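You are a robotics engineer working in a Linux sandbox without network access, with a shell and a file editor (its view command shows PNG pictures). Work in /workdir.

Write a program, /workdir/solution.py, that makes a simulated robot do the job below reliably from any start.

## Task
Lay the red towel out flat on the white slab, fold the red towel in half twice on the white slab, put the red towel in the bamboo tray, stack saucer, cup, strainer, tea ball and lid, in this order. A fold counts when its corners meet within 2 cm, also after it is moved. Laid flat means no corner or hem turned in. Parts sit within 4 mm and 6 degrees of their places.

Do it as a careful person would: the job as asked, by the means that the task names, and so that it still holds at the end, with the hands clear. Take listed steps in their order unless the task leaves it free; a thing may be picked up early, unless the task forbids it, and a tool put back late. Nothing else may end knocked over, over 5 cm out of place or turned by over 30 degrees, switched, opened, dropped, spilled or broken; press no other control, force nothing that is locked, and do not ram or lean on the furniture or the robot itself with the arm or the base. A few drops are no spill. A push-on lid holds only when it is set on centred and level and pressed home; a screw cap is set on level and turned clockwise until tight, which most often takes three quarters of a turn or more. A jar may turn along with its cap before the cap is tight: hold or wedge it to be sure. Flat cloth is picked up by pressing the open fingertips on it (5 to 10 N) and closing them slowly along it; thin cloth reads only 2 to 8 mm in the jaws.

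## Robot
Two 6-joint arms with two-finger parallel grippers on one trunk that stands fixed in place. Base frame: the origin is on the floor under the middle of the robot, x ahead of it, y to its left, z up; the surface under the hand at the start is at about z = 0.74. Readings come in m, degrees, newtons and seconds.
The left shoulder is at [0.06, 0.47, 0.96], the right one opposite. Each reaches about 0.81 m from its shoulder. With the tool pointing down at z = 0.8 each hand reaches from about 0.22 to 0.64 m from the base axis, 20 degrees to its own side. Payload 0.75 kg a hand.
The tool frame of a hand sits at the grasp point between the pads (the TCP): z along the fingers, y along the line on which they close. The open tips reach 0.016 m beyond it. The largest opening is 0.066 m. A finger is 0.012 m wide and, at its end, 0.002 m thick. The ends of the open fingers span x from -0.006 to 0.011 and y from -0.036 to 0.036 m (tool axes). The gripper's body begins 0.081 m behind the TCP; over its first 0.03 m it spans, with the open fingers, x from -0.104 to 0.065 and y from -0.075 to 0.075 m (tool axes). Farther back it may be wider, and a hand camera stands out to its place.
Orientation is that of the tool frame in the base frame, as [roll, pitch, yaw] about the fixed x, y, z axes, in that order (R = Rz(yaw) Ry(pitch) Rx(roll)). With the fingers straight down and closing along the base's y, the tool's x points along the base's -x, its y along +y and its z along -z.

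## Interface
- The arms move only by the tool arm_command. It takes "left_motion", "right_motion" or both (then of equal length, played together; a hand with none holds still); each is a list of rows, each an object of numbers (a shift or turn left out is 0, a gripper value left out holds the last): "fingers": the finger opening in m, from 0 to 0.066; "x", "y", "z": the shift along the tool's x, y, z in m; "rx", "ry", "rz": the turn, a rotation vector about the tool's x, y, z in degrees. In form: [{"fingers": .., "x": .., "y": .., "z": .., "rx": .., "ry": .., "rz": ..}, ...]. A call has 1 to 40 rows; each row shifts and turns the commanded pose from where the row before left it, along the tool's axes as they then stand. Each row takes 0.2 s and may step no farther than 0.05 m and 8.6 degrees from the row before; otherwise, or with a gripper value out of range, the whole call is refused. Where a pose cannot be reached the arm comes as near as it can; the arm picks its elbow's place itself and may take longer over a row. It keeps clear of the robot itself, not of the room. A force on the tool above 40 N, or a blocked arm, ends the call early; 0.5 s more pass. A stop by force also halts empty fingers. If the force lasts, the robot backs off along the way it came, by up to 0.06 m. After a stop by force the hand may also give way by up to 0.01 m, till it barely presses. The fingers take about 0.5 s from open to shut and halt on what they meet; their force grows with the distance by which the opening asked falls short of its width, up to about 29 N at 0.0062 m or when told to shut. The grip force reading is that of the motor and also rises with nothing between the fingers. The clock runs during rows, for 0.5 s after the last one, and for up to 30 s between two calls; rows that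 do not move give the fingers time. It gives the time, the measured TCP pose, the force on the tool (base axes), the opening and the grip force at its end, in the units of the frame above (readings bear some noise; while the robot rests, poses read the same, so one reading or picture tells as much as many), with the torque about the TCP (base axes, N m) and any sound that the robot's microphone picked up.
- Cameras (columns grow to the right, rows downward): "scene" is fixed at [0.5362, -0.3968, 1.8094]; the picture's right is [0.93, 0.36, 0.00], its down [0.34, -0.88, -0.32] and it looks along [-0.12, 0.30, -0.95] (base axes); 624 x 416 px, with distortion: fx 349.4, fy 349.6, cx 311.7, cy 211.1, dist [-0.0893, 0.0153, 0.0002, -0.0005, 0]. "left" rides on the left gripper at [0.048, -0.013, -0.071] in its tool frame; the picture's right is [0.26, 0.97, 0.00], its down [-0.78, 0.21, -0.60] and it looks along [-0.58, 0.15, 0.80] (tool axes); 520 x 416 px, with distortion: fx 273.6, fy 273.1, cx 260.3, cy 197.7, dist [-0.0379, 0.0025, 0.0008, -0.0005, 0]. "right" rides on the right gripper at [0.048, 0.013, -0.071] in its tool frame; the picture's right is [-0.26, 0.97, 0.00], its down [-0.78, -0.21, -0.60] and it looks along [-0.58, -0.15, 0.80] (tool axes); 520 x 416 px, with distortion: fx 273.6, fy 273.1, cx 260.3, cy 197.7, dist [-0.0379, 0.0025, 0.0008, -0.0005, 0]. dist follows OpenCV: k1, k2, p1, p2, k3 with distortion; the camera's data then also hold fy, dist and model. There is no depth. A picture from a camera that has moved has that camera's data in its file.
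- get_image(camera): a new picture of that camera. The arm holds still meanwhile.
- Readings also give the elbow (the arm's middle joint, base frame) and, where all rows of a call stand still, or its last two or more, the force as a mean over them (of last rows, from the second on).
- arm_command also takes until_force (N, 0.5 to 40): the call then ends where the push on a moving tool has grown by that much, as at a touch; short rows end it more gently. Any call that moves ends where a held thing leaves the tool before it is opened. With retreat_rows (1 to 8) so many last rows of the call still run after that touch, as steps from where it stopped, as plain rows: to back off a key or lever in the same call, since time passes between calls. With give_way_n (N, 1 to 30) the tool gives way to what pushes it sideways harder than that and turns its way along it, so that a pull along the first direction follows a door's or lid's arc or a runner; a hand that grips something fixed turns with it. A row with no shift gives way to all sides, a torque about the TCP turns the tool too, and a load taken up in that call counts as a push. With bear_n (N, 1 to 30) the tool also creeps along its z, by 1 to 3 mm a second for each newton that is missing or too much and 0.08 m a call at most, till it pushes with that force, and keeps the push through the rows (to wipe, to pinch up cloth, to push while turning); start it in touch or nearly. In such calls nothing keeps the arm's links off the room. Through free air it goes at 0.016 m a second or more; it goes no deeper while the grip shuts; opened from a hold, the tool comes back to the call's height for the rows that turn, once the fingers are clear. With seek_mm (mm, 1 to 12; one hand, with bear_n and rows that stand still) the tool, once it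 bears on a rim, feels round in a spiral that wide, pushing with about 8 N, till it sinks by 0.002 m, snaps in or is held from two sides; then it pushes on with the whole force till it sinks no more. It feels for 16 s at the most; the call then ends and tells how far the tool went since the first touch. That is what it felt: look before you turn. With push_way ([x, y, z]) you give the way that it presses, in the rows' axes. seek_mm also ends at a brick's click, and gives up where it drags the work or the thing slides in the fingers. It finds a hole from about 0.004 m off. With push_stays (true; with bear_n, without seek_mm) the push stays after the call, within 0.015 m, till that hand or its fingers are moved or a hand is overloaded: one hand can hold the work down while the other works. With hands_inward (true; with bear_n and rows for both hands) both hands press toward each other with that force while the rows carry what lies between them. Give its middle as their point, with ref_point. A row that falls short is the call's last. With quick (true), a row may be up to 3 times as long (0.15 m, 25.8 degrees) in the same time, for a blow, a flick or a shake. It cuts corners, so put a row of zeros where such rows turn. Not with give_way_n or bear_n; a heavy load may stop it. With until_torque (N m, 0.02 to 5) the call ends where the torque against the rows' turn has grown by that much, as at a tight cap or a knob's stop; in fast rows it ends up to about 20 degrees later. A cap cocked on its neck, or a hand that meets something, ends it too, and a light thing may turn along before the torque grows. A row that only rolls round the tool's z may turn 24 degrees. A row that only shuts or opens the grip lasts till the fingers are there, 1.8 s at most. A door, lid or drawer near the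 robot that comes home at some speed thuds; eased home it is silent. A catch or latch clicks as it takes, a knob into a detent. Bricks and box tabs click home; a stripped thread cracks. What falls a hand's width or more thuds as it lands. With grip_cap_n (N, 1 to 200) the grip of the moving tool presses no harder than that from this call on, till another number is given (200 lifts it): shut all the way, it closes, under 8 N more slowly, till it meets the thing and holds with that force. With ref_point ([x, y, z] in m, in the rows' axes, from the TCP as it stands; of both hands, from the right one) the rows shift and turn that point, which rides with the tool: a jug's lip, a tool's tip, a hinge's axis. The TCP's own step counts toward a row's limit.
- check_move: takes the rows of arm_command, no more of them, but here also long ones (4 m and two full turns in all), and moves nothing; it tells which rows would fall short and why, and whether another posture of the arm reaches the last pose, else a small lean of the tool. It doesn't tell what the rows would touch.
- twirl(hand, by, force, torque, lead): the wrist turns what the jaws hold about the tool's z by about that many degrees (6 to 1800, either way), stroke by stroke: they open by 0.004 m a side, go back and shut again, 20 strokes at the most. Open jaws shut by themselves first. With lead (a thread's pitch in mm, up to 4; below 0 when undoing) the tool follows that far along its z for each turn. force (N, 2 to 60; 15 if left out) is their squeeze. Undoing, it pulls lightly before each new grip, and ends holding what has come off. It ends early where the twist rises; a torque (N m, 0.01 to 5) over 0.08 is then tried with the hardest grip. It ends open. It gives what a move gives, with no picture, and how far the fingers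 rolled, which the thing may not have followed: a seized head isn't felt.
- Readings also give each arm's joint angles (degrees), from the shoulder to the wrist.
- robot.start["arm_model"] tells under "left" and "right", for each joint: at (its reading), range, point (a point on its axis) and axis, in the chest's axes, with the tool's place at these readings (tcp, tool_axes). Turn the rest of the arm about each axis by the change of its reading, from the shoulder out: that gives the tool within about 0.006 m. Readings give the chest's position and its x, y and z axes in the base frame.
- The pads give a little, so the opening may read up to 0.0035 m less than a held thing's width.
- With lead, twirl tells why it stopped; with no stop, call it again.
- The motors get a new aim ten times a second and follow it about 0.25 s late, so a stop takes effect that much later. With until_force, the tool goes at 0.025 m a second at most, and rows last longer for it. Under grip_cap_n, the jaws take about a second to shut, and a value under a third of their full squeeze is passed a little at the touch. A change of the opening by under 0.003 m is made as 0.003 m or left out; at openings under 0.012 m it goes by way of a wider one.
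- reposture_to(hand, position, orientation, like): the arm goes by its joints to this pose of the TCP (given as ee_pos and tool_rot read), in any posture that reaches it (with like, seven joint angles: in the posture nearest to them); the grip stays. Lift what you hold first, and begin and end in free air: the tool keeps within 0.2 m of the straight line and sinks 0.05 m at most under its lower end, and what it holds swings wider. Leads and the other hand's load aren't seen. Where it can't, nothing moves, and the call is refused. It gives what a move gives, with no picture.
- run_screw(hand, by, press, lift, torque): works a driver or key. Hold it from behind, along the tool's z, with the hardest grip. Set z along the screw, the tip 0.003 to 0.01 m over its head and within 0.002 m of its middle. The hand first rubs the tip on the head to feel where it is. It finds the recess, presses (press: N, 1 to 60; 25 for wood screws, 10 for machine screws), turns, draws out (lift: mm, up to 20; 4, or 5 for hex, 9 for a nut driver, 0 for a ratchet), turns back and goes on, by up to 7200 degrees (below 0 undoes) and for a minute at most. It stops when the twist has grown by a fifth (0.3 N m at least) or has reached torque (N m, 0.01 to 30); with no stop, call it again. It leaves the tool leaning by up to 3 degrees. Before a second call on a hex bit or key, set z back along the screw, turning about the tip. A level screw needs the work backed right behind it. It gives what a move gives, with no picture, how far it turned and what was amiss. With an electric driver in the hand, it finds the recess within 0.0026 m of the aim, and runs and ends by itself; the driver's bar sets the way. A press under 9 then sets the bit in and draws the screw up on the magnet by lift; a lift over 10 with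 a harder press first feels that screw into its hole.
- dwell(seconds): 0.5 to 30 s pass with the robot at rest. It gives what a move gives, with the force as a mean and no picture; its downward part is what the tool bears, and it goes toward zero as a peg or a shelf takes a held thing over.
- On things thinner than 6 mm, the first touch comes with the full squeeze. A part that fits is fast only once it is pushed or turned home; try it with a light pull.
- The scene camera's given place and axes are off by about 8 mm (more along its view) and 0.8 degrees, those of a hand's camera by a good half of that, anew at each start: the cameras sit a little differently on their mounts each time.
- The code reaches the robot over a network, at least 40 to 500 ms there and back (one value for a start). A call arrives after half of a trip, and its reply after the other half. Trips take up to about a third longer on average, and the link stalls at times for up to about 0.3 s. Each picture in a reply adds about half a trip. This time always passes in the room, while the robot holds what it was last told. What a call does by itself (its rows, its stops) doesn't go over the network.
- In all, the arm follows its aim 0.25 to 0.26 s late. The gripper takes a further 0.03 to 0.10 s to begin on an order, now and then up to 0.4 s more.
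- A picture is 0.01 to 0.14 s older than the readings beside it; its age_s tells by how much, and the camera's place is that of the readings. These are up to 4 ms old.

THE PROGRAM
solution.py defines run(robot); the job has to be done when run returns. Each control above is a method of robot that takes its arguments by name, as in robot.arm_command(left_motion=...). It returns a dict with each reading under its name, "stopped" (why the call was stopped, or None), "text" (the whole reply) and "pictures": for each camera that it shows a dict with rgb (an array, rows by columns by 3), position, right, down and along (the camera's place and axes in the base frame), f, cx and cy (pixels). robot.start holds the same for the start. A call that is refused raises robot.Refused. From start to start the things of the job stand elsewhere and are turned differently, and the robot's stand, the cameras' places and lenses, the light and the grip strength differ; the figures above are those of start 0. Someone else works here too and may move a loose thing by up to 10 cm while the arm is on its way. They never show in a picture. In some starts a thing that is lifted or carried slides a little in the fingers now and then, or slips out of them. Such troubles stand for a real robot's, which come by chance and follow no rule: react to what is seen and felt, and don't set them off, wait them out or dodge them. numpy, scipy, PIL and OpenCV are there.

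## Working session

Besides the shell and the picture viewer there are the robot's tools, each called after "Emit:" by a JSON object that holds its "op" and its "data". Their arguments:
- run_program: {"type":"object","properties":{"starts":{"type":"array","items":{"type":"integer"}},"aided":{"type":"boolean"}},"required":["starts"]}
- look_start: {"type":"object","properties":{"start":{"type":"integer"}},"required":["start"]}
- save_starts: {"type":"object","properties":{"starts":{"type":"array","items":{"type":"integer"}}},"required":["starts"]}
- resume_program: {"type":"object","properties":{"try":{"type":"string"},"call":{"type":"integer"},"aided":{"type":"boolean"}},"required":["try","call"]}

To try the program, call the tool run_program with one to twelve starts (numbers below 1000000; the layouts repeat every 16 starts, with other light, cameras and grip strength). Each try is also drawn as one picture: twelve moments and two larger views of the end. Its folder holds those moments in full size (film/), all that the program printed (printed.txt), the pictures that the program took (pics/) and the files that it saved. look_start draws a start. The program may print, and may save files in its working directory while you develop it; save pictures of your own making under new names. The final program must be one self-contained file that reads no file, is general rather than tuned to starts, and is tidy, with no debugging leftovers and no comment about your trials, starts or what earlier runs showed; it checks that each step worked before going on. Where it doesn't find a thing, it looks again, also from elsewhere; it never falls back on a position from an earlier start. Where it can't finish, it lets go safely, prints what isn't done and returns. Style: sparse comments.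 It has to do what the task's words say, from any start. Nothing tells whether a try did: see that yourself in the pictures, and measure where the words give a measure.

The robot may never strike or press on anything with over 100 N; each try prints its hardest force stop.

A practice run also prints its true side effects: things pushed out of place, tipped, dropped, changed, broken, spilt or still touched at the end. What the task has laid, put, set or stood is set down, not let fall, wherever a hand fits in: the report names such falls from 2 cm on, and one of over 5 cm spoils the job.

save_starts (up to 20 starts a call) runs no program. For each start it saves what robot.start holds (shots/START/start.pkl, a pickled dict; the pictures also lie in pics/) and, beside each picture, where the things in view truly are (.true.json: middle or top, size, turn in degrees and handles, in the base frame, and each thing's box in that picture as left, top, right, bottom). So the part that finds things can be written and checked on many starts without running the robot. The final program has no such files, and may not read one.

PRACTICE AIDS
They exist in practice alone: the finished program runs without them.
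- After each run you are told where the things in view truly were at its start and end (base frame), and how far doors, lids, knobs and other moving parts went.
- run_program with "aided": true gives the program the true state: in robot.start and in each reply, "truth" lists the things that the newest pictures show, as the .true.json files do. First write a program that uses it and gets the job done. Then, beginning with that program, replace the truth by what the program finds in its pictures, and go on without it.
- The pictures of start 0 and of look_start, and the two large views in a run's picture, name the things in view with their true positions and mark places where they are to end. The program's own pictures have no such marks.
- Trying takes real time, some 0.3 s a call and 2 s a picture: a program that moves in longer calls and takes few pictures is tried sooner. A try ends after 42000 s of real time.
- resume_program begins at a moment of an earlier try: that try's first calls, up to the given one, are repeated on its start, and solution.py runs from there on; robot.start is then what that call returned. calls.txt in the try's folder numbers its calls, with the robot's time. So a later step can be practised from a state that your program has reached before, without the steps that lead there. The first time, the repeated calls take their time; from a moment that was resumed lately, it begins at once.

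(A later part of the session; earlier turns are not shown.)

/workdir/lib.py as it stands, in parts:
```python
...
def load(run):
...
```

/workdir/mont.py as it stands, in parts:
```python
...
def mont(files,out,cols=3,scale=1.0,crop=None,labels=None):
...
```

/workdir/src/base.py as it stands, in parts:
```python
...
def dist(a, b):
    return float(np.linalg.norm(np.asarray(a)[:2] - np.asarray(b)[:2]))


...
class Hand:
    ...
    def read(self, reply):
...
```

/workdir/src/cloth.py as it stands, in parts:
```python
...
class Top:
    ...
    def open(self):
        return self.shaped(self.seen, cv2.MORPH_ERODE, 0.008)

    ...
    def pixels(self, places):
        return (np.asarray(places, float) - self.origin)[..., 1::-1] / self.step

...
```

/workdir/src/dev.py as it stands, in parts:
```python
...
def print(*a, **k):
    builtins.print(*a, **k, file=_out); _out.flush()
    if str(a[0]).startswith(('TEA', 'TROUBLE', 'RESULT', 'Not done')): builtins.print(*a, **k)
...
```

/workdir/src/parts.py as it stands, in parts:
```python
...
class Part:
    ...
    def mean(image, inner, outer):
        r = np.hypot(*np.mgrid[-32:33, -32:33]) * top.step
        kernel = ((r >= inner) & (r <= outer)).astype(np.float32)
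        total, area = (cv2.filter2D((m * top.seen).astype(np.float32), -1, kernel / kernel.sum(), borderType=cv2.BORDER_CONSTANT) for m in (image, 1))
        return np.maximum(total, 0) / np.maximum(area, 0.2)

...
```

```bash
cd /workdir && python3 - <<'E'
import pickle,numpy as np
np.set_printoptions(precision=1,suppress=True,linewidth=200)
for r,a,b in (('161_start39',1125,1142),('161_start38',1058,1067)):
  D=pickle.load(open(f'runs/{r}/log.pkl','rb'))
  for m in D['moves']:
    if a<m['clock']<b: L=m['left'];print(m['clock'],m['n'],(L['tip']-L['goal'])*1000,'q-aim',np.degrees(L['q']-L['aim'])*10,'order-q',np.degrees(L['order']-L['q'])*10,m['ok'])
E
grep -h "^   down \[" runs/161_start*/mine.txt | awk '{print}' | grep -E " (1[5-9]|2[0-9]|3[0-9])\.[0-9 ]\] " | cut -c1-40
```

```text
1126.3 8 [ 0.8 -1.9 -1.2] q-aim [-2.8  1.5  0.1  4.4 -4.6  1. ] order-q [-1.2  7.   4.   2.5 -2.2  1.5] True
1127.5 2 [-0.4  1.8 -1.5] q-aim [ 2.2  2.8 -3.5 -2.5  4.8 -0.8] order-q [ 1.2  7.   4.  -2.5 -2.2 -1.5] True
1128.5 2 [-1.2  3.  -4.7] q-aim [1.9 2.6 2.6 1.4 0.9 2.3] order-q [-0.1 -5.6  2.2  1.3  0.2  1.1] True
1129.5 2 [1.5 0.6 0.3] q-aim [  1.7  -6.1  13.3  -3.1 -15.    3. ] order-q [-0.3 -5.7 -2.7 -1.8 -1.8 -0.4] True
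1130.5 2 [ 0.2 -0.8  3.8] q-aim [-0.7 -5.6  4.5  0.1 -3.  -0.4] order-q [-0.3  3.9  2.7  1.  -5.3 -0. ] True
1131.5 2 [-0.5  0.4  3.8] q-aim [-0.8 -5.7  4.1  3.2  0.6 -1. ] order-q [ 0.9  4.2 -1.8  1.   0.7  1.3] True
1132.5 2 [ 1.2 -0.2  0.1] q-aim [ -0.9   5.  -10.    3.4   4.9  -1.4] order-q [ 0.8  4.1 -2.  -0.9 -1.9  1. ] True
1134.2 5 [ 0.8 -2.1  0.9] q-aim [-0.8  3.5 -8.3 -2.6  3.8 -1.7] order-q [ 1.2  7.   4.  -2.5 -2.2  1.5] True
1135.2 2 [ 0.8 -1.9  0.9] q-aim [ -0.9   4.6 -10.9  -1.6   6.2  -1.4] order-q [ 0.8 -5.3 -0.2  1.2 -0.3  0.7] True
1136.2 2 [-0.1 -1.5  0.6] q-aim [-1.1  2.1 -5.6 -0.5  4.3 -2. ] order-q [ 0.7 -4.7 -1.4  1.7  0.9  0.8] True
1137.2 2 [ 0.1 -1.4  0.6] q-aim [-1.7 -2.5  4.5  1.6 -5.2 -3.1] order-q [ 0.6 -5.9  1.2  2.3 -0.   0.5] True
1138.2 2 [-0.2 -1.4  0.5] q-aim [-1.5 -3.6  6.8  1.2 -6.4 -1.8] order-q [ 0.4  5.7 -1.7 -1.7 -0.4 -0.1] True
1139.2 2 [-1.6 -0.8  0.6] q-aim [-0.9 -1.3  0.8 -0.8  3.7  5. ] order-q [ 0.4  5.2 -0.6 -1.9 -1.   0.6] True
1140.2 2 [-0.6 -0.4  0.1] q-aim [-0.9  0.9 -2.4  1.4  3.5  1.1] order-q [ 0.8  6.3 -3.6  2.1 -0.3  1. ] True
1060.1 6 [2.1 1.3 0.1] q-aim [ 0.6  2.6 -5.3  4.1  2.1 -0.6] order-q [ 1.2  7.   4.   2.5 -2.2 -1.5] True
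1061.2 2 [ 0.  -0.8 -1.9] q-aim [-1.2  3.  -2.1  1.  -0.4  1.8] order-q [-0.9 -5.7  1.3 -0.4 -1.1  1.2] True
1062.4 2 [-2.8 -0.5 -2.8] q-aim [-0.1  0.7  4.4 -4.2 -1.2  3. ] order-q [ 0.6 -5.5  2.9 -2.   2.  -0.6] True
1063.6 2 [-2.3  1.6 -2.5] q-aim [ 1.8  1.3  2.8 -2.9  1.9  1.3] order-q [ 0.6 -5.5 -1.8  0.4  1.6 -0. ] True
1064.8 2 [ 6.1 -0.4  4.4] q-aim [ 0.4 -2.7 -3.7  4.1 -7.2 -3.9] order-q [-0.3 -6.4 -2.6  1.  -1.3 -0.8] True
1066.0 2 [ 0.3 -2.   3.5] q-aim [-2.9 -3.3 -0.8  2.8  1.6 -3.6] order-q [-1.   5.6  2.1 -0.4 -1.4 -0.4] True
   down [ 0.3  1.1 19.7] [ 0.  -1.1  2.9
   down [ 0.   0.1 21.7] [ 1.5 -0.8  3.7
   down [-0.2  1.  17.2] [1.3 0.6 3.6]
   down [-0.1 -0.2 18.5] [ 4.8 -3.5 -3.7
   down [-0.1  0.2 21.2] [-3.3  3.   0.2
   down [ 1.   0.2 19.4] [0.8 0.4 2.1]
   down [-0.6 -0.4 18.7] [-13.4   3.8   
   down [-0.3  0.7 20.3] [ 0.9 -1.2  2.2
   down [-0.7  0.6 19.3] [ 1.6 -1.1  2.7
   down [ 0.2  0.5 18.2] [ 0.2 -0.5  3.2
   down [-0.5 -0.8 17.8] [ 1.3 -1.   3.4
```

```bash
cd /workdir && cat lib.py; cat > cz.py <<'E'
exec(open('lib.py').read())
# cz.py run:tag ... : raw hand pictures zoomed on the nearest true corners
import os
ims=[];lab=[];R=int(os.environ.get('R',45));S=int(os.environ.get('W',270))
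for a in sys.argv[1:]:
    r,ks=a.split(':');D=load(r)
    for i,d in enumerate(D['pics']):
        if (d['tag'] in ks.split(',') or str(i) in ks.split(',')) and d['cam']!='scene':
            t=next((t for t in d['truth'] if t['name']=='red towel'),None)
            if not t: continue
            c=D['mine'](t['own_corners']);v=d['v'];k=np.argsort(np.linalg.norm(c-v.p,axis=1));near=c[[j for j in k if dist(c[j],c[k[0]])<0.07]]
            p=v.pixels(near);m=p.mean(0).round().astype(int)
            im=cv2.copyMakeBorder(v.rgb.astype(np.uint8),300,300,300,300,0)[m[1]+300-R:m[1]+300+R,m[0]+300-R:m[0]+300+R]
            if not im.size: continue
            im=cv2.resize(im,(S,S),interpolation=cv2.INTER_CUBIC)
            for q in p: cv2.circle(im,tuple(((q-m+R+.5)*S/2/R).astype(int).tolist()),2,(0,255,0),-1)
            ims.append(np.ascontiguousarray(im[::-1,::-1,::-1]));lab.append('s%s #%d %s %d z%d'%(r[9:],i,d['cam'][0],1000*max(np.linalg.norm(a-b) for a in near for b in near),1000*np.ptp(near[:,2])))
mont(ims,'v/m.png',int(os.environ.get('C',6)),1,labels=lab)
E
python3 cz.py 161_start{40,39,41,42,38,34}:fold_views
```

```text
import pickle,json,time,sys
exec(''.join(open(f'src/{n}.py').read() for n in 'base cam calib cloth towel ridge flat tray parts'.split()))
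np.set_printoptions(precision=4, suppress=True, linewidth=200)
from mont import mont
def load(run):
    D=pickle.load(open(f'runs/{run}/log.pkl','rb')); S=D['state']
    for d in D['pics']:
        if d['pic']['rgb'].ndim<3: d['pic']['rgb']=cv2.imdecode(d['pic']['rgb'],1)
        if 'p' in d:
            v=View(d['pic']); v.p,v.R=d['p'],d['R']; v.white=S['white'][d['cam']]; v.clear=np.ones(v.rgb.shape[:2],np.uint8); v.hand=d['cam']!='scene'
            if d['cam']!='scene': v.clear[S['hands'][d['cam']][3]]=0
            d['v']=v
    s0=np.array(next(t for t in D['start0']['truth'] if t['name']=='white slab')['top'])
    D['mine']=lambda p:(np.array(p)-s0)@about_z(S['slab_yaw']).T+S['slab']
    D['T']={t['name']:t for d in D['pics'][::-1] for t in d['truth'] or []}
    return D
```

View /workdir/v/m.png

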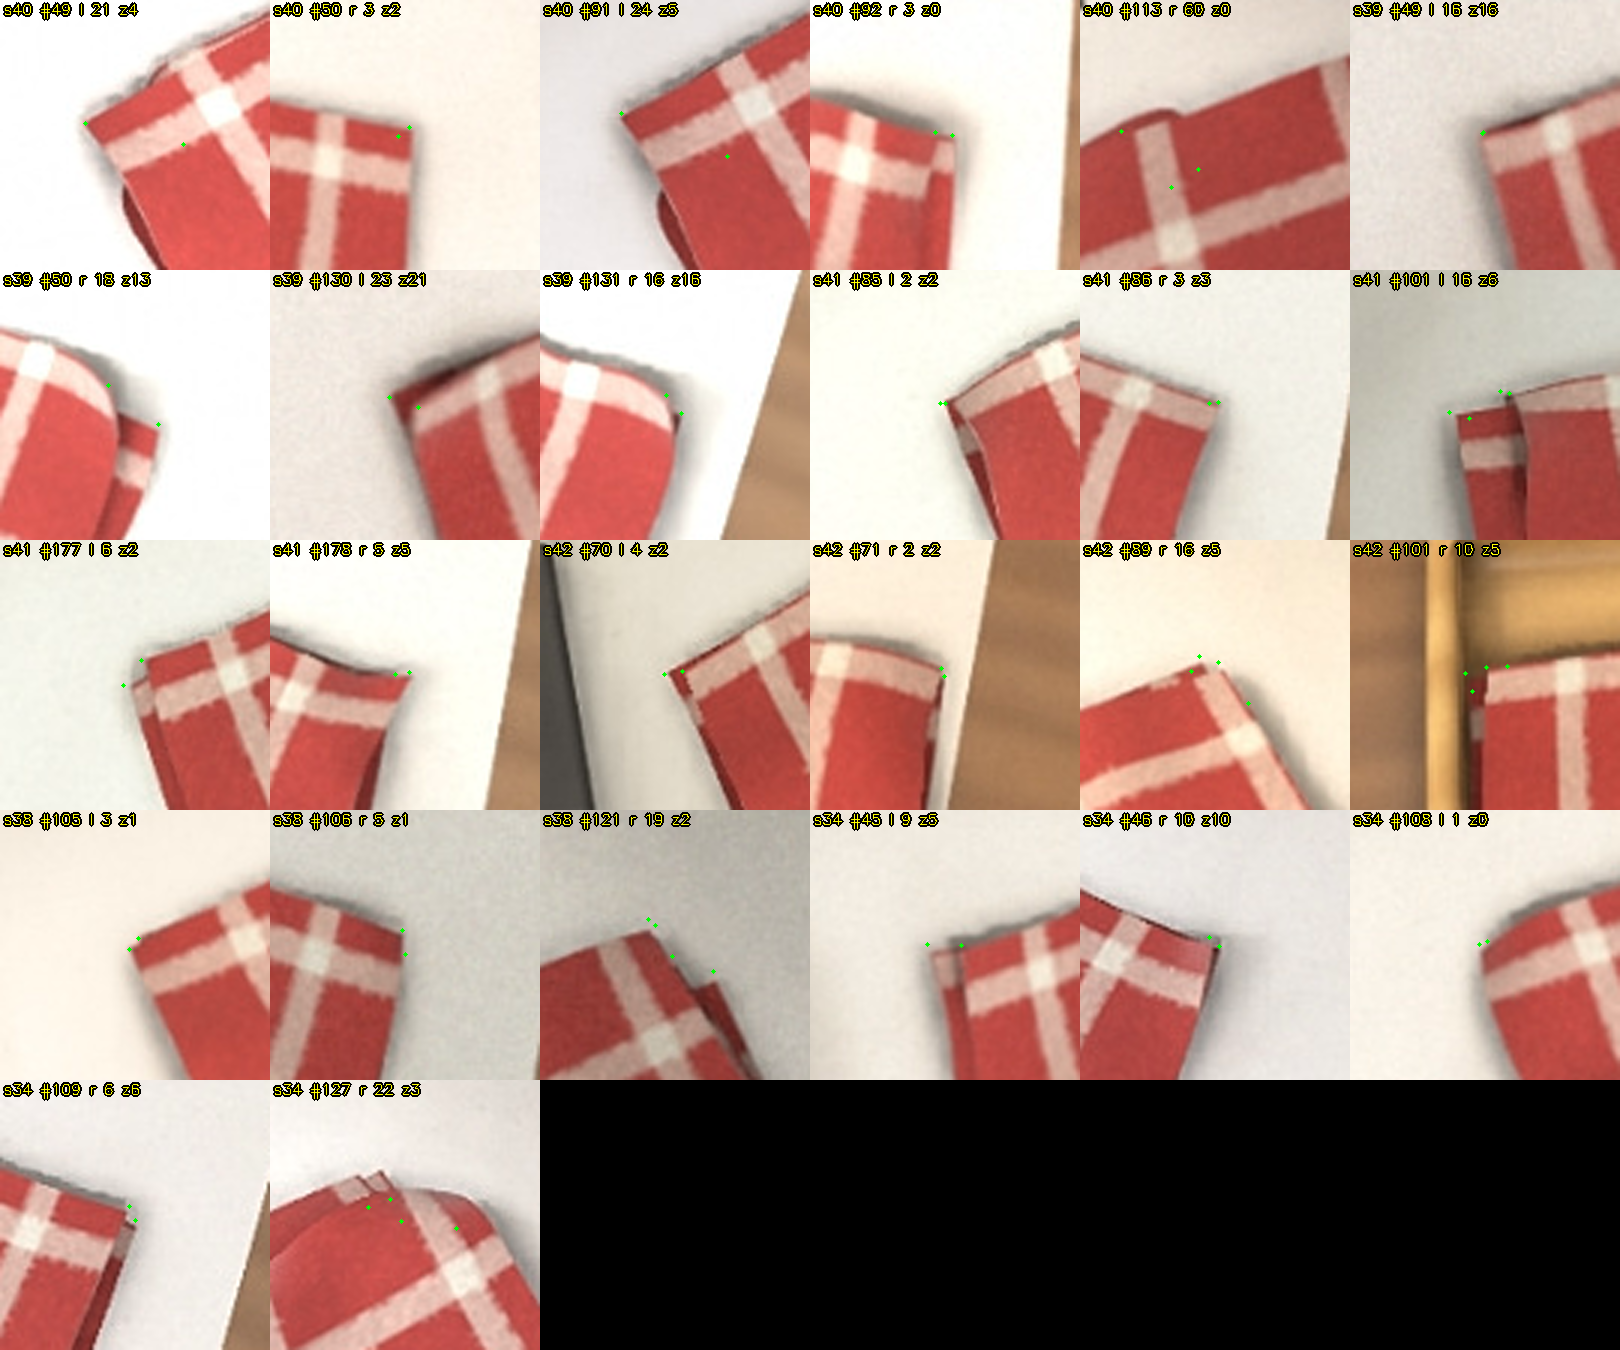

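```bash
cd /workdir && grep -B8 "hands would meet" runs/161_start40/mine.txt | cut -c1-220; grep -h "down right\|down left" runs/161_start*/mine.txt | awk '{print $2,$NF}' | sort | uniq -c | awk '$3>22' | tr '\n' ';'; grep -h "!! hands" runs/161_start*/mine.txt | awk '{print $3}' | sort -n | uniq -c | tr '\n' ';'; cat dry.py; grep -n "def park" -A16 src/*.py | grep -v "^src/[ex]" | head -30
```

```text
  [folded #48 t=336] [[473, 110, 5], [479, -280, 5], [477, -278, 3], [460, 93, 1]] open 0.5 top 0.749
   sheet 1.055 yaw 1 [107.  96.  99. 103.] [ 0. -2. -0.  2.] [4. 2. 4. 5.] [-3. -5.] 139
CHECK True [[4, 3, 4, 5], [6, 4, 6, 8]]
FOLD t=336 pairs 390 371 cross 22 3 all 390 [[68, 197, 5], [66, -194, 5], [64, -191, 3], [54, 180, 1]]
  [second_fold #51 t=363] [[640, 22, 4], [366, -264, 5], [366, -262, 3], [619, 19, 1]] open 0.52 top 0.749
   sheet 1.058 yaw -43 [107.  98. 109. 107.] [ 0.  3. -1. -3.] [ 4.  7.  4. 11.] [-3. -5.] 138
spun t=363 pairs 396 378 cross 21 3 all 396 [[-198, 65, 4], [198, 61, 5], [196, 60, 3], [-182, 52, 1]]
!! hands -4 mm apart 363.0
FAILED Trouble('the hands would meet') ['second_fold 1570', 'pinch 1055', 'move 1045', 'go 264', 'send 733', 'send 224'] 363.0
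      1 left 32;     33 left 33;     12 left 34;      7 left 35;      2 right 30;      1 right 31;      1 right 32;     45 right 34;      4 right 35;      1 -4;      2 8;      1 9;      5 10;      4 11;      1 12;import pickle,sys,traceback,types
SRC=list('' if l.endswith('#D') and not l.startswith('V =') else l for n in 'base cam calib cloth towel ridge flat tray fold'.split() for l in open(f'src/{n}.py').read().split('\n')); exec('\n'.join(SRC))
start=pickle.load(open('shots/0/start.pkl','rb'))
W={}; NOW={}
def send(self,tracks,free=True,gain=1,**o):
    st=[f for f in traceback.extract_stack() if f.name not in('send','go','draw','<module>','lead','settle','move_jaws','<lambda>')]
    key=NOW['case']+' '+'/'.join(f.name for f in st[-2:])+' '+SRC[st[-1].lineno-1].strip()[:44]*(st[-1].filename=='<string>') if st else ''; w=W.setdefault(key,[1,99,1,1,0])
    for steps in zip(*tracks.values()):
        if o.get('quick'): print(st[-2].name[:4],'%.0f'%max(np.degrees(np.abs(q-h.q).max()) for h,(q,g) in zip(tracks,steps)),end=' ')
        for h,(q,g) in zip(tracks,steps):
            h.q=h.aim=h.order=h.slack=q
            if g is not None: h.gap=max(g,0.003)
        B=[h.balls(*h.pose,h.gap) for h in self.hands]
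        w[0]=min(w[0],space(*B)); w[1]=min([w[1]]+[np.degrees(min((h.q-LOW).min(),(HIGH-h.q).min())) for h in tracks])
        for c,r in B:
            w[2]=min(w[2],(np.hypot(np.maximum(c[:,0]-0.185,0),np.maximum(c[:,2]-0.833,0))-r).min()); w[3]=min(w[3],(c[:,2]-r)[np.r_[:14,22]].min()-0.74)
        w[4]=max([w[4]]+[np.degrees(np.arccos(min(-h.pose[1][2,2],1))) for h in tracks])
    return True
squeeze=lambda *a:None; Rig.send=send; Hand.pushing=lambda s,q,f:q
Rig.fingers=lambda s,hs,o,**k:[setattr(h,'gap',o) for h in hs]
Rig.look=lambda *a:None
def fake(c,yaw,size=(LONG,SHORT),waist=(0,0)):
    k=np.array([at(c,0.74)+a*size[1]/2*direction(yaw)+b*size[0]/2*direction(yaw+90) for a,b in((1,1),(-1,1),(-1,-1),(1,-1))])
    return types.SimpleNamespace(corners=k,middle=k.mean(0),depth=size[1]-waist[0],yaw=yaw,share=1,lack=np.zeros(4),waist=waist,lines=[((a+b)/2,unit(b-a)) for a,b in zip(k,np.roll(k,-1,0))])
see_corner=lambda rig,h,guess,*a:guess
def see_end(rig,c,ends,r): NOW['end']=edge_between(*ends); return ends
see_edge=lambda *a:0.0
hang_length=(lambda f:lambda rig,h:(rig.go({other(rig,h): carry(other(rig,h), [0.36, 0.4 * -h.side, rig.table + 0.24], 35, 100 * h.side)}),NOW['len'])[1])(0)
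_slide=slide
def slide(rig,a,b,s): NOW['slid']=b; _slide(rig,a,b,s)
def stand_back(rig,z=0): park(rig); return sys._getframe(1).f_code.co_name
def Sheet(tag,size=(LONG,SHORT),yaw=0):
    if size==(LONG,SHORT): return fake(*NOW['slid'],size)
    return fake(*NOW['slid'],size) if yaw==V['spin'] else fake([0.402,lane(rig)],0,size)
def folded(rig,size,yaw,z=0): park(rig); return Sheet('',size,yaw)
Top=lambda *a:types.SimpleNamespace(outlines=lambda:[])
find_corners=lambda t:[]
end_of=lambda rig,top,way:(NOW['guess'],-way)
_te=take_end
def take_end(rig,h,g,w): NOW['guess']=g; _te(rig,h,g,w)
find_tray=lambda rig:(rig.go({rig.right: (*carry(rig.right, aside(rig)[0] + [-0.08, 0, 0.33], 0, 0), OPEN)}),aside(rig))[1]
for sx,sy,b in ((0.448,-0.02,0.24),(0.448,0.03,0.145),(0.448,0.08,0.2),(0.498,-0.07,0.23),(0.498,0.08,0.24)):
    rig=Rig(types.SimpleNamespace(start=start)); rig.slab=np.array([sx,sy,0.74]); rig.border=sy+b; NOW['case']=''; park(rig); W.clear(); print('==',sx,sy,b)
    c=np.array([near_hem(rig)+0.135,lane(rig),0.74]); s=fake(c,0); L,R=rig.hands
    def held(h): pinch(rig,{h:straddling(rig,h,c-[0.1,0,0],direction(0))}); return h
    def diag(h,l): NOW['len']=l; NOW['guess']=c-[0.05,0,0]; take_diagonal(rig,held(h))
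    def lay(): [setattr(h,'gap',0.002) for h in rig.hands]; lay_out(rig)
    cases={'fold':lambda:stow(rig,second_fold(rig,first_fold(rig,s.corners)[0],0.002)),'turn':lambda:(NOW.update(slid=(c+[0.02,0,0],5)),turn_over(rig))}
    if sys.argv[1:]:
        cases={**{'hem%d%s'%(k,'L'*(w>0)):lambda k=k,w=w:sweep_out(rig,fake(c,0,waist=(w,0)),k,0.002) for k in range(7) for w in (0,0.04)},'close':lambda:close_corners(rig,s.corners),'iron':lambda:iron(rig,s.corners),
          'square':lambda:square_up(rig,fake(c,20)),'diagL':lambda:diag(L,0.44),'diagR':lambda:diag(R,0.33),'lay':lay,
          **{'pull%d'%a:lambda a=a:pull(rig,fake(c-0.04*direction(a),0),0.04*direction(a)) for a in range(0,360,45)}}
    for NOW['case'],f in cases.items():
        try: f()
        except (Trouble,Slip): print(NOW['case'],traceback.format_exc()[-300:])
        rig.go({h:(at(h.tip,max(h.tip[2],0.88)),None,OPEN) for h in rig.hands}); park(rig)
    for k,w in W.items():
        if w[0]<0.012 or w[1]<0.3 or w[2]<0.012 or w[3]<0.02 or w[4]>66: print('  %-75s apart %.0f joint %.1f stand %.0f low %.0f tilt %.0f'%(k,w[0]*1e3,w[1],w[2]*1e3,w[3]*1e3,w[4]))
src/calib.py:107:def park(rig, hands=None):
src/calib.py-108-    goals = {h: ([0.27, 0.5 * h.side, 1.03], tool(0), OPEN) for h in hands or rig.hands}
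src/calib.py-109-    if any(np.linalg.norm(h.tip - goal[0]) > 0.03 for h, goal in goals.items()):
src/calib.py-110-        rig.go(goals)
src/calib.py-111-
src/calib.py-112-
src/calib.py-113-def survey(rig):
src/calib.py-114-    park(rig)
src/calib.py-115-    scene, shots = rig.look(), []
src/calib.py-116-    for x, y, z, yaw, tilt in SURVEY:
src/calib.py-117-        rig.go({h: ([x, y * h.side, z], tool(yaw * h.side, tilt)) for h in rig.hands}, rest=1)
src/calib.py-118-        shots += [(rig.look(h), h.q) for h in rig.hands]
src/calib.py-119-    calibrate(rig, scene, shots)
```

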